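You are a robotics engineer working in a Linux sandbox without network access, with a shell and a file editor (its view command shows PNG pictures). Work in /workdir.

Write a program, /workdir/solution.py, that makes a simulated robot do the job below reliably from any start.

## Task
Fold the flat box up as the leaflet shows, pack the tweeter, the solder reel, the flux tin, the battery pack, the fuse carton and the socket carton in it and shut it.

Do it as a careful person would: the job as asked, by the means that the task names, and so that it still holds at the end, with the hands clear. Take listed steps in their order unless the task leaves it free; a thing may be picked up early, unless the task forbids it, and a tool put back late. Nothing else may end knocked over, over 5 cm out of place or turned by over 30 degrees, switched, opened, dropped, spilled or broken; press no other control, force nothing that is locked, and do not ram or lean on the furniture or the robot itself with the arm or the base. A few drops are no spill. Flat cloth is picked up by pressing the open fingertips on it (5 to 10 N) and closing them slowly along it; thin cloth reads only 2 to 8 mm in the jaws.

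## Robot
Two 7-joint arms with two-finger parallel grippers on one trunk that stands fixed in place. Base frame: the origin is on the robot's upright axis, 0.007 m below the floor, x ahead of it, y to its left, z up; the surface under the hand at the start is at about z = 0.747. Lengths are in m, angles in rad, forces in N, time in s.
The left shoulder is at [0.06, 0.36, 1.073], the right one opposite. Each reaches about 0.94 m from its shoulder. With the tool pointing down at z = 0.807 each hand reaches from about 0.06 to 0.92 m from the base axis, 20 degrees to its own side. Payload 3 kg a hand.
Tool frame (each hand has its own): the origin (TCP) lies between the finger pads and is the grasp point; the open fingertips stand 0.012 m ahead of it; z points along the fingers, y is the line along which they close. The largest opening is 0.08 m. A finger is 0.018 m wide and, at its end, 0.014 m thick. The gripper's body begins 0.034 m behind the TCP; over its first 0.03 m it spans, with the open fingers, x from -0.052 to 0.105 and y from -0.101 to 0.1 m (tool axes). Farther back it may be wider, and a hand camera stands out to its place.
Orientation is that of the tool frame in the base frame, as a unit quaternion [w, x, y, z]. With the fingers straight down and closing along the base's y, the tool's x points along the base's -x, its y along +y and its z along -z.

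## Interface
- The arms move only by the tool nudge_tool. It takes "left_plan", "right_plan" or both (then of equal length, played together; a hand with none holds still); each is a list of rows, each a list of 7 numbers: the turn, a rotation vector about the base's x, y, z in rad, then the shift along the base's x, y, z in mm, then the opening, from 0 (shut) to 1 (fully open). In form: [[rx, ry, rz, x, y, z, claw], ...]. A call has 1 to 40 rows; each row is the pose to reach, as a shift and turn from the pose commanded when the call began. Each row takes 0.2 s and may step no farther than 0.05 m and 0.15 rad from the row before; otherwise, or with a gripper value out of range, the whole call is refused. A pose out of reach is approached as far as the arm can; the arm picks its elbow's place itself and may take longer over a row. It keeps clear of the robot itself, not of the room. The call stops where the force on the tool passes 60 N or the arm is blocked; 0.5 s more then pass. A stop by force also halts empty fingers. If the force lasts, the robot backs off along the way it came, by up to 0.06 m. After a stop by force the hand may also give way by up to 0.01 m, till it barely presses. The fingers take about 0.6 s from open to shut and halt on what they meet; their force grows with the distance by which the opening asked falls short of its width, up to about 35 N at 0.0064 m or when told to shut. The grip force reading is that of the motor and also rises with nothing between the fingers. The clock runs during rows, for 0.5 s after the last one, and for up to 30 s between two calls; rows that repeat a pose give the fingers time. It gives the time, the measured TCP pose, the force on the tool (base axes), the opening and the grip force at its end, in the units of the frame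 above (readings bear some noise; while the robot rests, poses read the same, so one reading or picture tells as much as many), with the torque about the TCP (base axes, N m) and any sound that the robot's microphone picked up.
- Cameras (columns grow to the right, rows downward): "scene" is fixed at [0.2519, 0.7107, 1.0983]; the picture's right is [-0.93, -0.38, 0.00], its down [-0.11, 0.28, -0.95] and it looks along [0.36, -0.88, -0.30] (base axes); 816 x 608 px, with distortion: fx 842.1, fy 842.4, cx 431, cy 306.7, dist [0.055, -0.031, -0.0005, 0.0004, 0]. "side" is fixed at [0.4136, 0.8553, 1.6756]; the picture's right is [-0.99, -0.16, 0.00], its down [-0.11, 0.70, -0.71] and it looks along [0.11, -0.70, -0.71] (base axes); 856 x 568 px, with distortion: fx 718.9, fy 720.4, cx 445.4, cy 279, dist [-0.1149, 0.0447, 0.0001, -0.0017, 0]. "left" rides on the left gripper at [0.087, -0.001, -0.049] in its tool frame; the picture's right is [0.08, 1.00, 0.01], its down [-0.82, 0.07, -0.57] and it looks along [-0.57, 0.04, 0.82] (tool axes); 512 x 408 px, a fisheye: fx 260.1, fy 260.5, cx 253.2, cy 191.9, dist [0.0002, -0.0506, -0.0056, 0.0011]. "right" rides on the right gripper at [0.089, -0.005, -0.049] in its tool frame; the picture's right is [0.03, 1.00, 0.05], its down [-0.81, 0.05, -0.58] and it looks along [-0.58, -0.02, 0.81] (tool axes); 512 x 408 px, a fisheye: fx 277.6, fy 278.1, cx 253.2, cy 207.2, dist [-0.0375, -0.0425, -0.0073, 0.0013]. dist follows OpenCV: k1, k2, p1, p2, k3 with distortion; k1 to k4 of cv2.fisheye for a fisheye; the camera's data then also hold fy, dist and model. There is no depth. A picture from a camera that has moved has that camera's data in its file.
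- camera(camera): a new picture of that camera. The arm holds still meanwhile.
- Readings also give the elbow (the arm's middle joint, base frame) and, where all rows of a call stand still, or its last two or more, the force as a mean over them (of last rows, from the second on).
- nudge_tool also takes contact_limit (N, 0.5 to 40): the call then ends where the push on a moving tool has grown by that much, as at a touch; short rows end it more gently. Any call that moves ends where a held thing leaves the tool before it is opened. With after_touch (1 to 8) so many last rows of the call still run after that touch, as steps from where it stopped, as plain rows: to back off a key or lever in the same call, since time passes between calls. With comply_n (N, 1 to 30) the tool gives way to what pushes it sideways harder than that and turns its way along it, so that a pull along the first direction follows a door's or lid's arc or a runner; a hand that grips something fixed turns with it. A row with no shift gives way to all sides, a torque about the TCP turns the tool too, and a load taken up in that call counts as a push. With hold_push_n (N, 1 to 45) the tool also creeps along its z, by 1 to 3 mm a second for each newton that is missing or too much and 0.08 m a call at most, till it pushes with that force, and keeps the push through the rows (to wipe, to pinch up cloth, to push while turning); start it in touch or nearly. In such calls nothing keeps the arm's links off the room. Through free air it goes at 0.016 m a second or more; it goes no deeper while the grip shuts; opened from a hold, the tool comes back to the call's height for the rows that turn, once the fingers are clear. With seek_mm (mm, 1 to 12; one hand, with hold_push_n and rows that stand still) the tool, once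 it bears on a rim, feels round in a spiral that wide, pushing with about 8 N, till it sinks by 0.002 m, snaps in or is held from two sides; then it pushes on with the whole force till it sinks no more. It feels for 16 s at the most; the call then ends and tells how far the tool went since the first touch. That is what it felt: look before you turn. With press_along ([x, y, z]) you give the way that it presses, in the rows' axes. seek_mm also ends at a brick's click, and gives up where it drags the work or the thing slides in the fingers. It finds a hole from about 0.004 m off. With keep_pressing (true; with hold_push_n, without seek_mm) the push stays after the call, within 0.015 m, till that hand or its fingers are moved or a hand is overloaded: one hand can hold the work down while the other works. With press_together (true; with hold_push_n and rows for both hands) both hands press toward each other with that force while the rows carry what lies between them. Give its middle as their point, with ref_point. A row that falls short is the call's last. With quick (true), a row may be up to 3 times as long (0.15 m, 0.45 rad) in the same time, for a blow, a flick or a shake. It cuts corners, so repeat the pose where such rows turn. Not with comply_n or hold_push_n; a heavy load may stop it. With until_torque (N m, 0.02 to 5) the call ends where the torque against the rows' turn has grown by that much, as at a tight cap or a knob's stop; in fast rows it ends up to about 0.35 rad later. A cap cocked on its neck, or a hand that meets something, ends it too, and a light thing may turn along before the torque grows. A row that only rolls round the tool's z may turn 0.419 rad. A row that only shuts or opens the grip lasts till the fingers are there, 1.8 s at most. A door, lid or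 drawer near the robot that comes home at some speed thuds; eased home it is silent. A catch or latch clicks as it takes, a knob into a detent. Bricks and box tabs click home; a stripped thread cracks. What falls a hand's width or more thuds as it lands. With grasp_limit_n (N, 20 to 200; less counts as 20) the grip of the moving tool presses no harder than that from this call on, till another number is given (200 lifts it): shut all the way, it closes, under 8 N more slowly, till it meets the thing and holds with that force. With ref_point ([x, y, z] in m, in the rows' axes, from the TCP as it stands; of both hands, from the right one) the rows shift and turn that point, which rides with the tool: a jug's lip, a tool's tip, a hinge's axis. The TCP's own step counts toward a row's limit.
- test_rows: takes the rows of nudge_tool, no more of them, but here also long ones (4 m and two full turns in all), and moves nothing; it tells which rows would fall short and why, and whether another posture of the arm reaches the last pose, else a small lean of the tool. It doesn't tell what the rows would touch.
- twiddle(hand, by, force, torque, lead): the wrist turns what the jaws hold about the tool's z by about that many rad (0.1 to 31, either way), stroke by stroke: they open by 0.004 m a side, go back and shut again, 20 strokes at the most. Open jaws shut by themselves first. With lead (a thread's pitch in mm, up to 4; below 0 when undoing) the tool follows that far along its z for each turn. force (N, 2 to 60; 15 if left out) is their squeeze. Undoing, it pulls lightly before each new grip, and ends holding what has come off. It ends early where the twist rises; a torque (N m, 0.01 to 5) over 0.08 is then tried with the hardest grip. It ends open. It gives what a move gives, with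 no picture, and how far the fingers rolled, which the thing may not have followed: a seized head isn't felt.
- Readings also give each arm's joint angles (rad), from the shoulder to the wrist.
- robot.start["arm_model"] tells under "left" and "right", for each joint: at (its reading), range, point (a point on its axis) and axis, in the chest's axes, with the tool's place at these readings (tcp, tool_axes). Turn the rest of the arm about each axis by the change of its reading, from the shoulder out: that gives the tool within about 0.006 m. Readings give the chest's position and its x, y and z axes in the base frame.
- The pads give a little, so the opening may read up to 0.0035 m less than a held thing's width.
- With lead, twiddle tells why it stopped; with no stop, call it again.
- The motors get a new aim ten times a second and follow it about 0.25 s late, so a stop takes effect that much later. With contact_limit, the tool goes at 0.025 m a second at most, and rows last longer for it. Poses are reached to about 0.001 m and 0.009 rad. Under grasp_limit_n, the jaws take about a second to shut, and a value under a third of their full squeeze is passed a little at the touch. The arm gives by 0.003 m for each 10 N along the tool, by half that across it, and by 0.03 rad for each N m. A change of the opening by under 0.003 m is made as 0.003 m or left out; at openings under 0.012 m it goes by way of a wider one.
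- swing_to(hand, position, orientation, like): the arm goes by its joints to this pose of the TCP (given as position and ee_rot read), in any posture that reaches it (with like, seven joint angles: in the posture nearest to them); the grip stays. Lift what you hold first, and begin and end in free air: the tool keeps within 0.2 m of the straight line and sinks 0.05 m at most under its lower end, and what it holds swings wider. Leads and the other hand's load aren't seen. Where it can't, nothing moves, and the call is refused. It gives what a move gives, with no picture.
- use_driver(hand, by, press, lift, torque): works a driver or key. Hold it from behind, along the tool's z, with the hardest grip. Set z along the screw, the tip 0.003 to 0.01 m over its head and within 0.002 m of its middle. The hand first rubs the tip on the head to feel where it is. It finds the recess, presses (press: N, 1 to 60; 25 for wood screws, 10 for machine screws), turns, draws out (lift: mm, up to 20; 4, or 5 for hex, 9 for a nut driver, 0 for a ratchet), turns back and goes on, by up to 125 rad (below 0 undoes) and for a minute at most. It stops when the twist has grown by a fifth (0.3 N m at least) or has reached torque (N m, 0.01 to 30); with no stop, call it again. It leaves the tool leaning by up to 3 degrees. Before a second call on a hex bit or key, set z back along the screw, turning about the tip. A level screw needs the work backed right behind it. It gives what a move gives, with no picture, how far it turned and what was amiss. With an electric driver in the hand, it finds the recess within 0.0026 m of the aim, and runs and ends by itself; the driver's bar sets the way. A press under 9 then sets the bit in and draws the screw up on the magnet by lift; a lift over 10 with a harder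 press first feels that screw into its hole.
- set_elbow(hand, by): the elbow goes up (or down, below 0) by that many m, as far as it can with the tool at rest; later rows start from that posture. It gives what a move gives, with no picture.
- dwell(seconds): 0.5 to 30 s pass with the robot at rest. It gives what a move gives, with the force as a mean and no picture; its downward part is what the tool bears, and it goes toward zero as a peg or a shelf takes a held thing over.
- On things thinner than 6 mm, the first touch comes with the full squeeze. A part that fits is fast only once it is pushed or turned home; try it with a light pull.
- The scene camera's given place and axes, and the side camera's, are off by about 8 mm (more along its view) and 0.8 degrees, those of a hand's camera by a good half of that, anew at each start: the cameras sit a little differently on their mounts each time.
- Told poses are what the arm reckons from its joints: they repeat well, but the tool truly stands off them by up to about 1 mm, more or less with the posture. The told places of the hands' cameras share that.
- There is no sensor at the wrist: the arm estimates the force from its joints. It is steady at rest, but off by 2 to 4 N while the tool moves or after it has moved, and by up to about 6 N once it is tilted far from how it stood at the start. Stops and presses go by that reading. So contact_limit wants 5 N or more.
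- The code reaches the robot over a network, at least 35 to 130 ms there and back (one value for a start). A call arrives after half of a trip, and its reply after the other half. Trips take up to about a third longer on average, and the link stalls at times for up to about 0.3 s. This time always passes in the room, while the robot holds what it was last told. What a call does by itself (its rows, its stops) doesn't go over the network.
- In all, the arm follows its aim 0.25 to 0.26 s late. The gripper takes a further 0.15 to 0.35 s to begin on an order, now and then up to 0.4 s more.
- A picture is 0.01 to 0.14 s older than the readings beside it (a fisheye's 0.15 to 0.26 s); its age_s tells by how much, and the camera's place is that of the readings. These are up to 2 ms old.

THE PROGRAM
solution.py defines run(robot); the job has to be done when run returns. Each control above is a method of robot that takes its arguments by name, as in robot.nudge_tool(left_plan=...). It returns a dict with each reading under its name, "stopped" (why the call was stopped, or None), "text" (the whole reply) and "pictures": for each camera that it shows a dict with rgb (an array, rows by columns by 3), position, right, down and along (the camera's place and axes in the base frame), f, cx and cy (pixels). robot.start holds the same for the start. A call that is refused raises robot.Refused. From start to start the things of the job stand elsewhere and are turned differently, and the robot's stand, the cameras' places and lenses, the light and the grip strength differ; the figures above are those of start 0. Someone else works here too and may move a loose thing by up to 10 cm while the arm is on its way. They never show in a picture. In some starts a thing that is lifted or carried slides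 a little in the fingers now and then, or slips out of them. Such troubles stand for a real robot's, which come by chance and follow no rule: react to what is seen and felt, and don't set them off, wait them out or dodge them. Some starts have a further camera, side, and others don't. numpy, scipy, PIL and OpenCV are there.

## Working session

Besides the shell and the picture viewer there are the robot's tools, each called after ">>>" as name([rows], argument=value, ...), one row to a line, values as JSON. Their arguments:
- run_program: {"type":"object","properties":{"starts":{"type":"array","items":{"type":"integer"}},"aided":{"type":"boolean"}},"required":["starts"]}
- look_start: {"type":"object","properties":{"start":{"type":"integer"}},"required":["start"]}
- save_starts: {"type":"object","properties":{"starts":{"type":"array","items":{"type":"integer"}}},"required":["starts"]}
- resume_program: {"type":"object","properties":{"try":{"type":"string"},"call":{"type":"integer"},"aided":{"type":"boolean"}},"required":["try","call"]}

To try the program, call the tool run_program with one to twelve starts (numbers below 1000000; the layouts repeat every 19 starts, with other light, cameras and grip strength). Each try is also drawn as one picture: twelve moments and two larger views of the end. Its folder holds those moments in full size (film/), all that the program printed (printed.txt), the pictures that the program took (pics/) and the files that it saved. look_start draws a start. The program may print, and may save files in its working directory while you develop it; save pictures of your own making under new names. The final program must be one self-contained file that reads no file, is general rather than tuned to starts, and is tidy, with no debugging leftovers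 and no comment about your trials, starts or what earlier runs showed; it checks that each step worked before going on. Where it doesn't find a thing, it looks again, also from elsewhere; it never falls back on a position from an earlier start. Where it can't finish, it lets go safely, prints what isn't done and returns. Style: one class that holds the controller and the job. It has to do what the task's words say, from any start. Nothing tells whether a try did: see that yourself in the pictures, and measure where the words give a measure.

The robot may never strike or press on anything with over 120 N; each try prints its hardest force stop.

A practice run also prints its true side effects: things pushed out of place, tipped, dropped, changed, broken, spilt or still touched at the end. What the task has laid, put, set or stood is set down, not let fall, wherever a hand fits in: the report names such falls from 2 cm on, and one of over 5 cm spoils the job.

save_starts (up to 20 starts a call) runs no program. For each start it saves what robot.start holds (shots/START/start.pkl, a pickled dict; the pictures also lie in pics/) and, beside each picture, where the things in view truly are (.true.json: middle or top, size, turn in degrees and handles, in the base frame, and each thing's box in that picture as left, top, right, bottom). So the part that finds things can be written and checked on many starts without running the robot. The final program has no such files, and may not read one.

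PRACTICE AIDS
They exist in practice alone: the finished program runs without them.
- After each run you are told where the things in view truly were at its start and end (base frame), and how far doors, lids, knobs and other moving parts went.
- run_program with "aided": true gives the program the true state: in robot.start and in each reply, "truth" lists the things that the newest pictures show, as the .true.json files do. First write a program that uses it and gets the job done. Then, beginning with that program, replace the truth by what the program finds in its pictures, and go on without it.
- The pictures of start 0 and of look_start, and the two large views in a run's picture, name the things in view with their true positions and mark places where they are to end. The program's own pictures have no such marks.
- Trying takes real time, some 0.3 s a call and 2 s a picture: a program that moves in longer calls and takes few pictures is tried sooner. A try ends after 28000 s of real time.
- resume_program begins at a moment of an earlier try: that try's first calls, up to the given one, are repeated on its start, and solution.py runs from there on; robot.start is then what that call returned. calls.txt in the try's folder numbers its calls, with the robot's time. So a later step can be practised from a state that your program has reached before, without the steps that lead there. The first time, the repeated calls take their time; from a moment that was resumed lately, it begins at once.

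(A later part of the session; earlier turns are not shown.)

View /workdir/dev/a.png

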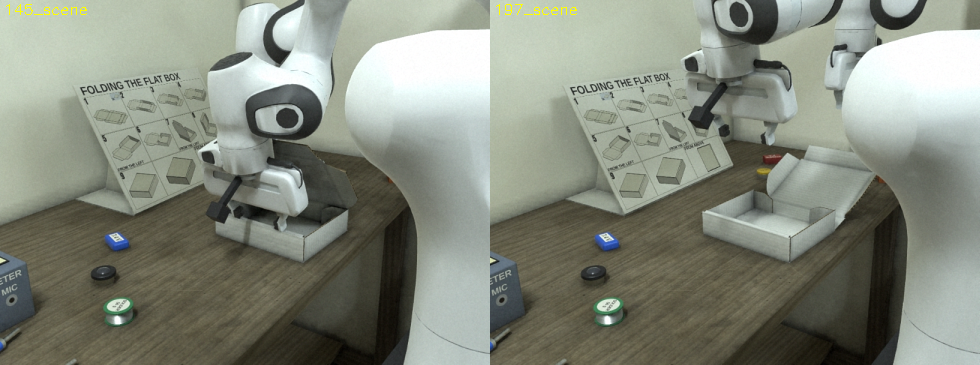

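```bash
cd /workdir; ls; ls dev; cat dev/lib.py; cat dev/steps.py; cat solution.py
```

```text
dev
pics
runs
shots
solution.py
start0
__pycache__
a.png
b.png
cam.py
cfg.py
drift.py
kin.py
lib.py
m_scene.png
meet.pkl
mont.py
p.sh
steps.py
summ.py
import numpy as np, json, os, time
from scipy.spatial.transform import Rotation as Rot
np.set_printoptions(precision=1,suppress=True,linewidth=200)
def q2R(q): return Rot.from_quat([q[1],q[2],q[3],q[0]]).as_matrix()
def rot(axis,deg):
    a={'x':[1,0,0],'y':[0,1,0],'z':[0,0,1]}[axis] if isinstance(axis,str) else axis
    a=np.array(a,float); return Rot.from_rotvec(a/np.linalg.norm(a)*np.radians(deg)).as_matrix()
def ori(cam,lx=0,ly=0):
    """camera heading cam (deg, box frame); hand leans toward +x by lx and +y by ly (deg)"""
    return rot('y',lx)@rot('x',-ly)@rot('z',cam)@np.diag([1.,-1,-1])
sind=lambda a:np.sin(np.radians(a)); cosd=lambda a:np.cos(np.radians(a))
H=('left','right')
TIP=12.
SHORT={'left side':'LS','right side':'RS','left front ear':'LFE','right front ear':'RFE','left back ear':'LBE','right back ear':'RBE','front wall':'FW','wall top':'WT','inner wall':'IW','back wall':'BW','lid':'LID','left lid wing':'LW','right lid wing':'RW','lid flap':'FLAP'}
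SPH=np.array([(0,0,-135,47),(0,0,-190,52),(0,0,-250,52),(0,60,-122,30)]+[(0,y,z,r) for y in(-75,-50,-25,0,25,50,75) for z,r in((-85,31),(-58,26))]+[(94,0,-59,20),(60,0,-80,14),(-25,0,-58,27),(-25,0,-85,27)],float)
def gap(a,b):
    A,B=[p+SPH[:,:3]@R.T for p,R,g in(a,b)]
    return (np.linalg.norm(A[:,None]-B[None],axis=2)-SPH[:,3,None]-SPH[None,:,3]).min(),np.linalg.norm(a[0]-a[1][:,2]*210-b[0]+b[1][:,2]*210)
class Dev:
    def __init__(s,robot,box=None):
        s.r=robot; s.last=robot.start
        if 'left_position' not in s.last: s.last=robot.dwell(seconds=.5)
        s.p={};s.R={};s.g={};s.seen={}
        for h in H: s.sync(h); s.g[h]=s.last[h+'_finger_gap']*1000
        if box is None:
            b=s.truth()['flat box']; box=[*b['centre'][:2],b['foot_top_z'][0],b['yaw']]
        s.setbox(box)
        s.F,s.B=('left','right') if s.Rb[1,1]<0 else ('right','left')
    def setbox(s,box):
        s.o=np.array(box[:3])*1000; s.Rb=rot('z',box[3]); s.yaw=box[3]
    def sync(s,h):
        s.p[h]=np.array(s.last[h+'_position'])*1000; s.R[h]=q2R(s.last[h+'_ee_rot'])
    def truth(s): return {t['name']:t for t in s.last.get('truth',[])}
    def tip(s,h,meas=True):
        p,R=(np.array(s.last[h+'_position'])*1000,q2R(s.last[h+'_ee_rot'])) if meas else (s.p[h],s.R[h])
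        return (p+R[:,2]*TIP-s.o)@s.Rb
    def lori(s,h): return s.Rb.T@s.R[h]
    def force(s,h): return np.array(s.last[h+'_contact_force'])@s.Rb
    def rows(s,h,way,step,turn):
        p,R,g=s.tip(h,False),s.lori(h),s.g[h]; out=[]
        for w in way:
            if not isinstance(w,tuple): w=(w,)
            p2,R2,g2=(list(w)+[None,None])[:3]
            p2=p if p2 is None else np.array(p2,float); R2=R if R2 is None else R2; g2=g if g2 is None else g2
            rv=Rot.from_matrix(R2@R.T).as_rotvec()
            n=max(1,int(np.ceil(np.linalg.norm(p2-p)/step-1e-6)),int(np.ceil(np.linalg.norm(rv)/turn)))
            if p2[2]<35: n=max(n,int((p[2]-p2[2])/10))
            out.append((p,R,g,p2,rv,g2,n)); p,R,g=p2,R2,g2
        return out
    def go(s,F=None,B=None,step=40,turn=.14,**kw):
        segs={h:s.rows(h,w,step,turn) for h,w in((s.F,F),(s.B,B)) if w is not None}
        same=len({len(v) for v in segs.values()})==1
        path={}
        for h,sg in segs.items():
            path[h]=[]
            for i,(p,R,g,p2,rv,g2,n) in enumerate(sg):
                if same: n=max(v[i][-1] for v in segs.values())
                for k in range(1,n+1):
                    Rk=s.Rb@Rot.from_rotvec(rv*k/n).as_matrix()@R
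                    path[h].append((s.o+s.Rb@(p+(p2-p)*k/n)-Rk[:,2]*TIP,Rk,g+(g2-g)*k/n))
        n=max(map(len,path.values()))
        for h in path: path[h]+=[path[h][-1]]*(n-len(path[h]))
        g=[gap(*[path[h][i] if h in path else (s.p[h],s.R[h],s.g[h]) for h in H]) for i in range(n)]
        gm=np.min(g,0)
        if gm[0]<20 or gm[1]<185: print('   ~ clearance',gm)
        if gm[0]<3: raise RuntimeError('hands would touch')
        for i in range(0,n,40):
            a={h+'_plan':[[*map(float,Rot.from_matrix(R@s.R[h].T).as_rotvec()),*map(float,p-s.p[h]),float(np.clip(g/80,0,1))] for p,R,g in path[h][i:i+40]] for h in path}
            q0=[s.last[h+'_joint angles'] for h in H]
            s.last=s.r.nudge_tool(**a,**kw)
            open('joints.txt','a').write(json.dumps([s.last['clock'],q0,[s.last[h+'_joint angles'] for h in H],a],default=lambda x:x.tolist())+'\n')
            if s.last['right_elbow'][1]<-.39: print('   ~ elbow',s.last['right_elbow'])
            for h in path: s.p[h],s.R[h],s.g[h]=path[h][i:i+40][-1]
            extra=[l for l in s.last['text'].split('\n') if not l.startswith(('left_','right_','chest','clock','left joints','right joints','stops so far'))]
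            if extra: print('   !',extra)
            for h in path:
                if h+' hand out of reach' in s.last['text']: s.sync(h)
            if s.last['stopped']:
                for h in path: s.sync(h)
                if not kw.get('contact_limit') and 'left the tool' not in s.last['text']: s.show('STOP'); raise RuntimeError('stopped')
                break
        return s.last['stopped']
    def angles(s): return {SHORT[n[9:]]:t['now'] for n,t in s.truth().items() if 'now' in t and n[9:] in SHORT}
    def show(s,tag='',hands='FB'):
        b=s.truth().get('flat box')
        t=f"{tag} t={s.last['clock']:.0f} "
        for k in hands:
            h=getattr(s,k); t+=f"{k}{s.tip(h)} e{s.tip(h)-s.tip(h,False)} f{s.force(h)} g{s.last[h+'_finger_gap']*1000:.1f} "
        if b: t+=f"box{(np.array(b['centre'])*1000-s.o)@s.Rb} y{b['yaw']:.0f} t{b['tilt']} "
        print(' '.join((t+' '.join(f'{k}={v:.0f}' for k,v in sorted(s.angles().items()) if abs(v-s.seen.get(k,0))>1.5 and not s.seen.update({k:v}))).split()))
    def pic(s,*cams):
        for c in cams: r=s.r.camera(camera=getattr(s,c,c))
        return r
    def rebox(s):
        b=s.truth()['flat box']; s.setbox([*b['centre'][:2],s.o[2]/1000,b['yaw']])
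    def probe(s,F=None,B=None):
        a={}
        for h,w in((s.F,F),(s.B,B)):
            if w is None: continue
            a[h+'_plan']=[[*map(float,Rot.from_matrix(s.Rb@R@s.R[h].T).as_rotvec()),*map(float,s.o+s.Rb@(np.array(p,float)-R[:,2]*TIP)-s.p[h]),g/80] for p,R,g in w]
        return s.r.test_rows(**a)['text']
    def wait(s,t): s.last=s.r.dwell(seconds=t)
from lib import *
def pair(d,Y,hinge,length,tag):
    """both side walls or both wings"""
    E=hinge+length
    def W(s,x,z,a=0,ly=0,yaw=0):
        R=rot('z',-s*yaw)@ori(-90*s,-a*s,ly); return (np.array([s*x,Y,z])-R@np.array([0,53.5,0.]),R,80)
    def both(way,**kw): d.go(F=[W(1,*w) for w in way],B=[W(-1,*w) for w in way],**kw)
    both([(E+8,60),(E+8,10)]); both([(E+8,-.5)],step=4)
    X=E-4.5
    both([(X,-.5),(X,4)],step=4); 
    for k in range(2):
        both([(X+1,4,0,0,10),(X+1,4,0,12,10),(X,4,0,12,0),(X+1,4,0,12,-10),(X+1,4,0,-12,-10),(X,4,0,-12,0),(X+1,4,0,-12,10),(X+1,4,0,0,10),(X,4)]); 
    def arc(*rows,**kw):
        f=lambda s,t,n,a:W(s,hinge+length*cosd(t)-n*.41,max(2,length*sind(t)-9)+(.09*n if s>0 else -.12*n),a)
        d.go(F=[f(1,*r) for r in rows],B=[f(-1,*r) for r in rows],**kw); d.show(f'arc{rows[-1][0]}')
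    arc((0,11,15),(14,32,15),step=2)
    arc((25,25,12),step=2); arc((35,18,8),step=2); arc((45,14,4),(60,11,0),step=2)
    z=length*.58
    both([(hinge+8,z),(hinge-z-3,z,-6)],step=4); d.show('in')
    if tag=='wings':
        both([(hinge-z-6,z-8,-6)],step=2); d.show('in')
    d.wait(5)
    both([(hinge+20,z)],step=8); both([(hinge+20,70)]); d.show(tag,'')
def pin(d,x,y,lean=0,z=3):
    R=ori(90,0,lean)
    d.go(B=[([x,y,70],R,80),[x,y,z+9]]); d.go(B=[[x,y,z-9]],step=4)
def ear(d,k,s,e,top=132):
    """k hand, s side, e=-1 front +1 back"""
    R=ori(90*e,0,10*e)
    def P(f,z=24,off=0):
        dv=np.array([-s*sind(f),e*cosd(f)]); n=np.array([s*cosd(f),e*sind(f)])
        c=np.array([s*102,e*78.4])+42*dv+n*(off+1.5+3+11*abs(cosd(f))+6*abs(sind(f)))
        return ([*c,z],R,0)
    go=lambda w,**kw:d.go(**{k:w},**kw)
    go([P(0,70,8),P(0,24,8)])
    go([P(f) for f in np.linspace(0,top,10)],step=12); 
    d.wait(4)
    go([P(f) for f in(110,90,70)]+[P(70,70)],step=20); d.show('  ->','')
def front(d):
    def W(y,z,ly=0,lx=0,yaw=0,g=80):
        R=rot('z',-yaw)@ori(0,lx,ly); return (np.array([0,y,z])+R@np.array([0,13.5+g/2,0.]),R,g)
    go=lambda way,**kw:d.go(F=[W(*w) for w in way],**kw)
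    go([(-185,70),(-185,10)]); go([(-185,-.5),(-172,-.5),(-172,3)],step=4); d.show('pre','F')
    Y=-171.5
    for k in range(2):
        go([(Y-1,3,0,0,10),(Y-1,3,0,12,10),(Y,3,0,12,0),(Y-1,3,0,12,-10),(Y-1,3,0,-12,-10),(Y,3,0,-12,0),(Y-1,3,0,-12,10),(Y-1,3,0,0,10),(Y,3)]); 
        Y+=1
    go([(-81.5-93*cosd(u)+3,93*sind(u)-10) for u in(20,30,40,50,60,70)]+[(-94,85),(-79,88)],step=8); d.show('up','F')
    for w in((-62,85),(-52,75),(-51,66,-4),(-46,57,-8),(-42,50,-10),(-36,48,-10)):
        go([w],step=6); d.show(f'over','F')
    d.go(B=[d.tip(d.B)+[0,10,15],[0,200,80]],step=15)
    for y,z,ly in((-49.5,36,-5),(-49,22,0),(-55,16,0),(-63.5,12,0),(-70,10,0),(-75,10,0)):
        go([(y+13.5,z,ly,0,0,y+84.5)],step=4); d.show('pinch','F')
def move_item(d,k,name,xy,zb=0):
    t=d.r.start and d.truth()[name]; h=getattr(d,k); go=lambda w,**kw:d.go(**{k:w},**kw)
    p=(np.array(t['centre'])*1000-d.o)@d.Rb; q=(np.array([*xy,0])*1000-d.o)@d.Rb
    a=(t['yaw']-d.yaw+90)%180-90
    go([([p[0],p[1],100],ori(a),60),[p[0],p[1],40]]); go([[p[0],p[1],3]],step=10); go([(None,None,0)],grasp_limit_n=20)
    go([[p[0],p[1],80],[q[0],q[1],80],[q[0],q[1],20]]); go([[q[0],q[1],3]],step=6); go([(None,None,60)],grasp_limit_n=200); go([[q[0],q[1],120]])
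def flap(d,top=166):
    def W(y,z,ly=0,lx=0,yaw=0,g=80):
        R=rot('z',yaw)@ori(0,lx,ly); return (np.array([0,y,z])-R@np.array([0,13.5+g/2,0.]),R,g)
    go=lambda way,**kw:d.go(B=[W(*w) for w in way],**kw)
    go([(328,80),(328,10)])
    d.go(F=[([0,150,90],ori(-90,0,-12),80),[0,150,14]],step=25); d.go(F=[[0,150,-9]],step=4)
    Y=312
    go([(328,-.5),(Y,-.5),(Y,2)],step=4); d.show('pre')
    go([(Y+1,2,0,0,10),(Y+1,2,0,12,10),(Y,2,0,12,0),(Y+1,2,0,12,-10),(Y+1,2,0,-12,-10),(Y,2,0,-12,0),(Y+1,2,0,-12,10),(Y+1,2,0,0,10),(Y,2)]); d.show('cycle')
    for t in(20,45,90):
        go([(279.6+39.4*cosd(u)-7,max(2,39.4*sind(u)-6)) for u in(t*.7,t)],step=3); d.show(f'arc{t}')
    A=lambda u,r=31:(279.6+r*cosd(u)+1.5*sind(u),1.5+r*sind(u)-1.5*cosd(u))
    go([A(u) for u in(110,125,140,150)],step=4); d.show('150')
    d.go(F=[[0,148,20],[0,120,90],[0,-40,90]],step=15)
    go([A(top)],step=3); d.show('top','B'); d.wait(5)
    go([A(u) for u in(150,130,110,90,70)]+[(300,80)],step=8); d.show('flap','')
def pinwall(d,x=35):
    d.go(F=[([x,-78,90],ori(-90,0,-14),80),[x,-78,60]],step=20); d.go(F=[[x,-78,41]],step=4); d.show('pinwall','F')
def back(d):
    def W(y,z,ly=0,lx=0,yaw=0,g=80):
        R=rot('z',yaw)@ori(0,lx,ly); return (np.array([0,y,z])-R@np.array([0,13.5+g/2,0.]),R,g)
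    go=lambda way,**kw:d.go(B=[W(*w) for w in way],**kw)
    go([(290,80),(290,10)]); Y=275.5
    go([(290,-.5),(Y,-.5),(Y,3)],step=4); d.show('pre','B')
    for k in range(2): go([(Y+1,3,0,0,10),(Y+1,3,0,12,10),(Y,3,0,12,0),(Y+1,3,0,12,-10),(Y+1,3,0,-12,-10),(Y,3,0,-12,0),(Y+1,3,0,-12,10),(Y+1,3,0,0,10),(Y,3)])
    d.show('cycle','B')
    for t in(30,60,96):
        go([(81.5+197*cosd(u)-3,197*sind(u)-12) for u in(t-20,t-10,t)],step=12); d.show(f'arc{t}','B')
    d.wait(4)
    go([(81.5+197*cosd(u)-3,197*sind(u)-12) for u in(85,75,65,55,45,40)],step=12); d.show('back','')
def pack(d,k,name,xy,rnd):
    t=d.items[name]; go=lambda w,**kw:d.go(**{k:w},**kw)
    p=(np.array(t['centre'])*1000-d.o)@d.Rb; q=xy
    a=0 if rnd else (t['yaw']-d.yaw+90)%180-90
    go([([p[0],p[1],200],ori(a),60),[p[0],p[1],40]]); go([[p[0],p[1],6]],step=10); go([(None,None,0)],grasp_limit_n=20)
    w=d.last[getattr(d,k)+'_finger_gap']*1000
    go([[p[0],p[1],200],([q[0],q[1]-20,200],ori(0)),[q[0],q[1]-20,90],[q[0],q[1],50]]); go([[q[0],q[1],9]],step=6); d.show(name,k); go([(None,None,w+7)],grasp_limit_n=200); go([[q[0],q[1],50],[q[0],q[1]-20,90],[q[0],q[1]-20,200]])
def back2(d):
    def W(y,z,ly=0,lx=0,yaw=0,g=80):
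        R=rot('z',yaw)@ori(0,lx,ly); return (np.array([-30,y,z])-R@np.array([0,13.5+g/2,0.]),R,g)
    go=lambda way,**kw:d.go(B=[W(*w) for w in way],**kw)
    def V(y,z,ly=0,lx=-6,yaw=0):
        R=rot('z',yaw)@ori(0,lx,ly); return (np.array([-112,y,z])-R@np.array([0,53.5,0.]),R,80)
    def C(b,l,r,ly=0): u=b+l; return V(81.5+45*cosd(b)+r*cosd(u)+1.5*sind(u),1.5+45*sind(b)+r*sind(u)-1.5*cosd(u),ly)
    g2=lambda way,**kw:d.go(B=[V(y,z,0,lx,17+yaw) for y,z,lx,yaw in way],**kw); Y=263
    g2([(280,80,0,0),(280,10,0,0)]); g2([(280,-1,0,0),(Y,-1,0,0),(Y,2,0,0)],step=4); d.show('pre','B')
    for k in range(2): g2([(Y+1,2,0,10),(Y+1,2,12,10),(Y,2,12,0),(Y+1,2,12,-10),(Y+1,2,-12,-10),(Y,2,-12,0),(Y+1,2,-12,10),(Y+1,2,0,10),(Y,2,0,0)]); d.show('cycle','B'); Y-=1
    for t in(30,60,85):
        d.go(B=[V(81.5+185*cosd(u)-4,187*sind(u)-10,0,-6*min(1,u/40),17*max(0,1-u/60)) for u in(t-20,t-10,t)],step=12); d.show(f'{t}','B')
    d.go(B=[C(68,32,122),C(76,34,115,5),C(84,36,115,10)],step=12); d.show('120','B')
    d.go(B=[C(90,41,115,10)],step=8); d.show('131','B'); print({t['name']:t['now'] for t in d.pic('scene')['truth'] if 'now' in t})
    d.go(B=[C(76,34,118,5),C(60,28,128),C(45,15,140),V(200,260)],step=20); d.show('rest','')
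    R=lambda u,r:(81.5+r*cosd(u)-107,3+r*sind(u))
    go([(10,255),R(80,212)]+[R(u,r) for u,r in((65,208),(50,200),(35,192),(20,190),(8,190),(2,190))],step=20); go([(164.5,1)],step=4); d.show('flat','B')
    d.wait(4); go([R(15,190),R(35,190)],step=20); d.show('flat rel','')
def wings(d):
    Y=214;hinge=92;length=38;E=130
    def W(s,x,z,a=0,ly=0,yaw=0):
        R=rot('z',-s*yaw)@ori(-90*s,-a*s,ly); return (np.array([s*x,Y,z])-R@np.array([0,53.5,0.]),R,80)
    def both(way,**kw): d.go(F=[W(1,*w) for w in way],B=[W(-1,*w) for w in way],**kw)
    d.go(F=[([195,0,120],ori(-90),80)],B=[([-195,250,150],ori(90),80)]); d.rebox()
    Z=d.truth()['flat box left lid wing']['centre'][2]*1000-d.o[2]; print('wing z',Z)
    both([(E+8,100),(E+8,Z-8)])
    both([(E-4,Z-8)],step=4); d.show('sq')
    def arc(*rows,**kw):
        f=lambda s,t,n,a:W(s,hinge+length*cosd(t)-n*.41,Z+length*sind(t)-9+(.09*n if s>0 else -.12*n),a)
        d.go(F=[f(1,*r) for r in rows],B=[f(-1,*r) for r in rows],**kw); d.show(f'arc{rows[-1][0]}','F')
    arc((0,11,15),(14,32,15),step=2)
    arc((25,25,12),step=2); arc((35,18,8),step=2); arc((45,14,4),(60,11,0),step=2)
    z=length*.58
    both([(hinge+8,Z+z),(hinge-7,Z+z)],step=4); d.show('in')
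    d.wait(2)
    both([(hinge+10,Z+z+4),(hinge+30,Z+z+4)],step=6); both([(hinge+30,120)]); d.show('wings','')
def squeeze(d,Y,hinge,L,Z=None,over=True):
    E=hinge+L
    def W(s,x,z,a=0,ly=0,yaw=0):
        R=rot('z',-s*yaw)@ori(-90*s,-a*s,ly); return (np.array([s*x,Y,z])-R@np.array([0,53.5,0.]),R,80)
    def two(way,**kw): d.go(F=[W(1,*f) for f,b in way],B=[W(-1,*b) for f,b in way],**kw)
    both=lambda way,**kw:two([(w,w) for w in way],**kw)
    X=E-4.5
    both([(E+8,100),(E+8,10)]); both([(E+8,-.5),(X,-.5),(X,4)],step=4)
    both([(X+1,4,0,0,10),(X+1,4,0,12,10),(X,4,0,12,0),(X+1,4,0,12,-10),(X+1,4,0,-12,-10),(X,4,0,-12,0),(X+1,4,0,-12,10),(X+1,4,0,0,10),(X,4)]*(3 if over else 1))
    d.show('sq')
    A=lambda t,n,a:(hinge+L*cosd(t)+1.5*sind(t)-n*.47+16*sind(a),max(2,L*sind(t)-15),a)
    both([A(0,11,12)])
    for w in((23,31,12),(35,26,10),(45,20,6),(60,14,0),(75,10,0)):
        both([A(*w)],step=2); d.show(f'a{w[0]}','F')
    z=L*.58
    both([(hinge-z-3,z,-6) if over else (hinge-7,z)],step=4); d.show('in')
    d.wait(4 if over else 1)
    both([(hinge+10,z+4),(hinge+30,z+4)],step=6); both([(hinge+30,120)]); d.show('done','')
def flap2(d):
    def W(y,z,ly=0,lx=0,yaw=0,g=80):
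        R=rot('z',yaw)@ori(0,lx,ly); return (np.array([0,y,z])-R@np.array([0,13.5+g/2,0.]),R,g)
    go=lambda way,**kw:d.go(B=[W(*w) for w in way],**kw)
    d.go(F=[[176,60,120]]); go([(328,120)])
    d.go(F=[([0,150,120],ori(-90,0,-12),80),[0,150,24]],step=25); d.go(F=[[0,150,-9]],step=5); d.rebox()
    Y=312
    go([(328,10)]); go([(328,-1),(Y,-1),(Y,2)],step=4); d.show('pre')
    go([(Y+1,2,0,0,10),(Y+1,2,0,12,10),(Y,2,0,12,0),(Y+1,2,0,12,-10),(Y+1,2,0,-12,-10),(Y,2,0,-12,0),(Y+1,2,0,-12,10),(Y+1,2,0,0,10),(Y,2)]); d.show('cycle')
    go([(279.6+39.4*cosd(u)-7,max(2,39.4*sind(u)-6)) for u in(14,20,31,45,63,90)],step=3); d.show('90','B'); d.wait(2)
    go([(285,33),(315,33),(315,80)],step=8); d.go(F=[[0,148,20],[0,130,90]],step=15); d.show('flap','')

def raise2(d):
    W=lambda y,z:(np.array([0,y+53.5,z]),ori(0),80)
    d.go(B=[W(310,80),W(310,12)]); pinwall(d,0)
    d.go(B=[W(81.5+196*cosd(u),198*sind(u)-12) for u in(8,15,25,35,50,65,80)],step=10); d.show('up','B')
    d.go(B=[W(81.5+200*cosd(u),198*sind(u)-12) for u in(65,50,35,25)]+[W(270,200)],step=20); d.show('raised','')
    d.go(F=[[0,-78,200]])
def side(d,s,Y,hinge,L,top):
    k,o=('F','B') if s>0 else ('B','F'); E=hinge+L
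    def W(s,x,z,a=0,ly=0,yaw=0,dy=0):
        R=rot('z',-s*yaw)@ori(-90*s,-a*s,ly); return (np.array([s*x,Y-s*dy,z])-R@np.array([0,53.5,0.]),R,80)
    go=lambda way,**kw:d.go(**{k:[W(s,*w) for w in way]},**kw)
    P=lambda z:W(-s,36,z,2,10*s,0,20)
    d.go(**{k:[W(s,E+8,100),W(s,E+8,50)],o:[P(100),P(30)]}); d.go(**{o:[P(-9)]},step=5); d.rebox()
    X=E-7
    go([(E+8,10)]); go([(E+8,-1),(X,-1),(X,2)],step=4); d.show('pre')
    for i in range(1): go([(X+1,2,0,0,10),(X+1,2,0,12,10),(X,2,0,12,0),(X+1,2,0,12,-10),(X+1,2,0,-12,-10),(X,2,0,-12,0),(X+1,2,0,-12,10),(X+1,2,0,0,10),(X,2)]); d.show('cyc',k)
    go([(hinge+L*cosd(u)-7,max(2,L*sind(u)-6)) for u in(14,20)],step=3); d.show('20',k)
    go([(hinge+L*cosd(u)-7,L*sind(u)-h) for u,h in((31,6),(45,7),(63,10),(90,12))],step=3); d.show('90'); d.wait(1)
    go([(hinge+10,L-8),(hinge+35,L-8),(hinge+35,100)],step=8); d.go(**{o:[P(30),W(-s,E,100)]},step=15); d.show('done','')
import sys; sys.path.insert(0,'/workdir/dev')
from steps import *
def run(robot):
    d=Dev(robot); d.p[d.F][2]-=7.9
    d.go(F=[[35,-78,70]]); d.last=dict(d.last,truth=robot.camera(camera='side')['truth']); move_item(d,'B','fuse carton',(.74,-.33)); pinwall(d,0)
    back2(d)
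    d.go(F=[[0,-78,100]])
    d.go(F=[([195,0,120],ori(-90),80)],B=[([-195,250,150],ori(90),80)]); d.rebox()
    side(d,1,214,92,38,0); side(d,-1,214,92,38,0); d.rebox()
    flap2(d); d.rebox()
    raise2(d)
    d.pic('scene')
```

```bash
cd /workdir; cat dev/kin.py; cat dev/cam.py; cat dev/p.sh; cat dev/mont.py; ls runs | tail -20
```

```text
import numpy as np, pickle
from scipy.spatial.transform import Rotation as Rot
ST=pickle.load(open('/workdir/shots/0/start.pkl','rb'))
def rodr(a,t):
    K=np.array([[0,-a[2],a[1]],[a[2],0,-a[0]],[-a[1],a[0],0]]); return np.eye(3)+np.sin(t)*K+(1-np.cos(t))*K@K
class Arm:
    def __init__(s,h):
        m=ST['arm_model'][h]; c=np.array([0,0,1.073]); s.h=h
        s.at=np.array(m['at']); s.rng=np.array(m['range']); s.pt=np.array(m['point'])+c; s.ax=np.array(m['axis']); s.ax/=np.linalg.norm(s.ax,axis=1)[:,None]
        s.tcp=np.array(m['tcp'])+c; s.R=Rot.from_matrix(np.array(m['tool_axes']).T).as_matrix()
        W=s.pt[4]; z5=s.ax[4]*np.sign(s.ax[4]@(W-s.pt[3])); y5=-s.ax[5]*np.sign(s.ax[5][1]); tz=s.R[:,2]
        x6=s.pt[6]-W; x6-=tz*(x6@tz); x6/=np.linalg.norm(x6)
        S=[(3,s.pt[3]+y5*.05,.06),(3,s.pt[3]-y5*.05,.06),(4,W-z5*.3,.06),
           (4,W+y5*.055,.055),(4,W+y5*.078,.055),(4,W-z5*.22,.06),(4,W+y5*.05-z5*.18,.05),(4,W+y5*.08-z5*.13,.033),(4,W+y5*.09-z5*.08,.033),
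           (5,W-y5*.0,.055),(5,W+x6*.088-tz*.04,.052),(5,W+x6*.088+tz*.01,.052)]
        T=lambda x,y,z:s.tcp+s.R@np.array([x,y,z])
        S+=[(6,T(0,0,-.135),.047),(6,T(0,.06,-.122),.03)]
        S+=[(6,T(0,y,z),r) for y in(-.075,-.04,0,.04,.075) for z,r in((-.085,.031),(-.058,.026))]
        S+=[(6,T(.094,0,-.059),.02),(6,T(.06,0,-.08),.012),(6,T(0,0,-.02),.018),(6,T(0,0,0),.013)]
        s.sl=np.array([a for a,b,c in S]); s.sp=np.array([b for a,b,c in S]); s.sr=np.array([c for a,b,c in S])
    def fk(s,q):
        R=np.eye(3); t=np.zeros(3); P=[];A=[];Rs=[];ts=[]
        for i in range(7):
            P.append(R@s.pt[i]+t); A.append(R@s.ax[i])
            r=rodr(s.ax[i],q[i]-s.at[i]); t=t+R@(s.pt[i]-r@s.pt[i]); R=R@r; Rs.append(R); ts.append(t)
        s.Rs,s.ts=np.array(Rs),np.array(ts)
        return R@s.tcp+t,R@s.R,np.array(P),np.array(A)
    def spheres(s,q):
        s.fk(q); return np.einsum('nij,nj->ni',s.Rs[s.sl],s.sp)+s.ts[s.sl]
    def step(s,q,p,R,it=6,pull=0.):
        q=q.copy()
        for _ in range(it):
            p0,R0,P,A=s.fk(q); e=np.r_[p-p0,.3*Rot.from_matrix(R@R0.T).as_rotvec()]
            if np.linalg.norm(e)<2e-4: break
            J=np.vstack([np.cross(A,p0-P).T,.3*A.T]); 
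            dq=J.T@np.linalg.solve(J@J.T+1e-4*np.eye(6),e)
            lim=(q+dq<s.rng[:,0])|(q+dq>s.rng[:,1])
            if lim.any(): J[:,lim]=0; dq=J.T@np.linalg.solve(J@J.T+1e-4*np.eye(6),e)
            q=np.clip(q+dq*min(1,.3/np.abs(dq).max()),s.rng[:,0],s.rng[:,1])
        return q,np.linalg.norm(e)
    def line(s,q,p,R):
        p0,R0,_,_=s.fk(q); rv=Rot.from_matrix(R@R0.T).as_rotvec(); n=int(max(np.linalg.norm(p-p0)/.05,np.linalg.norm(rv)/.2))+1
        for k in range(1,n+1): q,e=s.step(q,p0+(p-p0)*k/n,Rot.from_rotvec(rv*k/n).as_matrix()@R0,3 if k<n else 12)
        return q,e
    def margin(s,q): return min((q-s.rng[:,0]).min(),(s.rng[:,1]-q).min())
ARM={h:Arm(h) for h in('left','right')}
def clear(ql,qr,full=False):
    a,b=ARM['left'],ARM['right']; D=np.linalg.norm(a.spheres(ql)[:,None]-b.spheres(qr)[None],axis=2)-a.sr[:,None]-b.sr[None]
    return (D.min(),np.unravel_index(D.argmin(),D.shape)) if full else D.min()
import numpy as np, cv2, json
def load(path):
    c=json.load(open(path+'.json')); c={k:(np.array(v,float) if isinstance(v,list) else v) for k,v in c.items()}
    c['rgb']=cv2.imread(path+'.png')[:,:,::-1].copy(); return c
def project(c,P):
    P=np.asarray(P,float); d=P-c['position']
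    x,y,z=d@c['right'],d@c['down'],d@c['along']
    k=c['dist']
    if c['model']=='fisheye':
        r=np.hypot(x,y); th=np.arctan2(r,z); t2=th*th
        s=th*(1+t2*(k[0]+t2*(k[1]+t2*(k[2]+t2*k[3]))))/np.maximum(r,1e-9)
        u,v=x*s,y*s; ok=th<1.2
    else:
        ok=z>0.02; z=np.maximum(z,.02); a,b=x/z,y/z; r2=a*a+b*b; ok&=r2<1
        s=1+r2*(k[0]+r2*(k[1]+r2*k[4]))
        u=a*s+2*k[2]*a*b+k[3]*(r2+2*a*a); v=b*s+k[2]*(r2+2*b*b)+2*k[3]*a*b
    return np.stack([np.where(ok,u*c['f']+c['cx'],-9),np.where(ok,v*c['fy']+c['cy'],-9)],-1)
def ortho(c,o,yaw,xr,yr,res):
    # picture right = local y, picture down = local x
    xs=np.arange(xr[0],xr[1],res); ys=np.arange(yr[0],yr[1],res)
    X,Y=np.meshgrid(xs,ys,indexing='ij'); cs,sn=np.cos(yaw),np.sin(yaw)
    P=np.stack([o[0]+cs*X-sn*Y,o[1]+sn*X+cs*Y,o[2]+0*X],-1)
    uv=project(c,P).astype(np.float32)
    return cv2.remap(c['rgb'],uv[...,0],uv[...,1],cv2.INTER_CUBIC)
def grid(im,xr,yr,res,step=.02):
    im=im.copy()
    for x in np.arange(np.ceil(xr[0]/step)*step,xr[1],step):
        i=int(round((x-xr[0])/res)); cv2.putText(im,f'{x*1000:.0f}',(0,i+4),0,.4,(255,255,0))
        for y in np.arange(np.ceil(yr[0]/step)*step,yr[1],step):
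            j=int(round((y-yr[0])/res)); cv2.drawMarker(im,(j,i),(255,0,0),0,5)
    for y in np.arange(np.ceil(yr[0]/step)*step,yr[1],step):
        j=int(round((y-yr[0])/res)); cv2.putText(im,f'{y*1000:.0f}',(j-12,10),0,.4,(255,255,0))
    return im
#!/bin/bash
# printed text of the newest run, less its last 1900 bytes (the run's reply shows those)
d=$(ls -d /workdir/runs/* | tail -1); head -c -1900 $d/printed.txt
import sys,glob,cv2,numpy as np
# mont.py out cols scale x0,y0,x1,y1 files...
out,cols,sc,box=sys.argv[1],int(sys.argv[2]),float(sys.argv[3]),sys.argv[4]
ims=[]
for f in sys.argv[5:]:
    im=cv2.imread(f)
    if box!='-': x0,y0,x1,y1=map(int,box.split(',')); im=im[y0:y1,x0:x1]
    im=cv2.resize(im,None,fx=sc,fy=sc,interpolation=cv2.INTER_CUBIC if sc>1 else cv2.INTER_AREA)
    cv2.putText(im,f.split('/')[-1][:-4],(3,14),0,.5,(0,255,255)); ims.append(im)
h=max(i.shape[0] for i in ims); w=max(i.shape[1] for i in ims)
M=np.zeros((h*((len(ims)+cols-1)//cols),w*cols,3),np.uint8)
for k,im in enumerate(ims): M[k//cols*h:k//cols*h+im.shape[0],k%cols*w:k%cols*w+im.shape[1]]=im
cv2.imwrite(out,M)
026_start3
027_start3
028_start3
029_start3
030_start3
031_start3
032_start3
033_start3
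034_start3
035_start3
036_start3
037_start3
038_start3
039_start3
040_start3
041_start3
042_start3
043_start3
044_start3
045_start3
```

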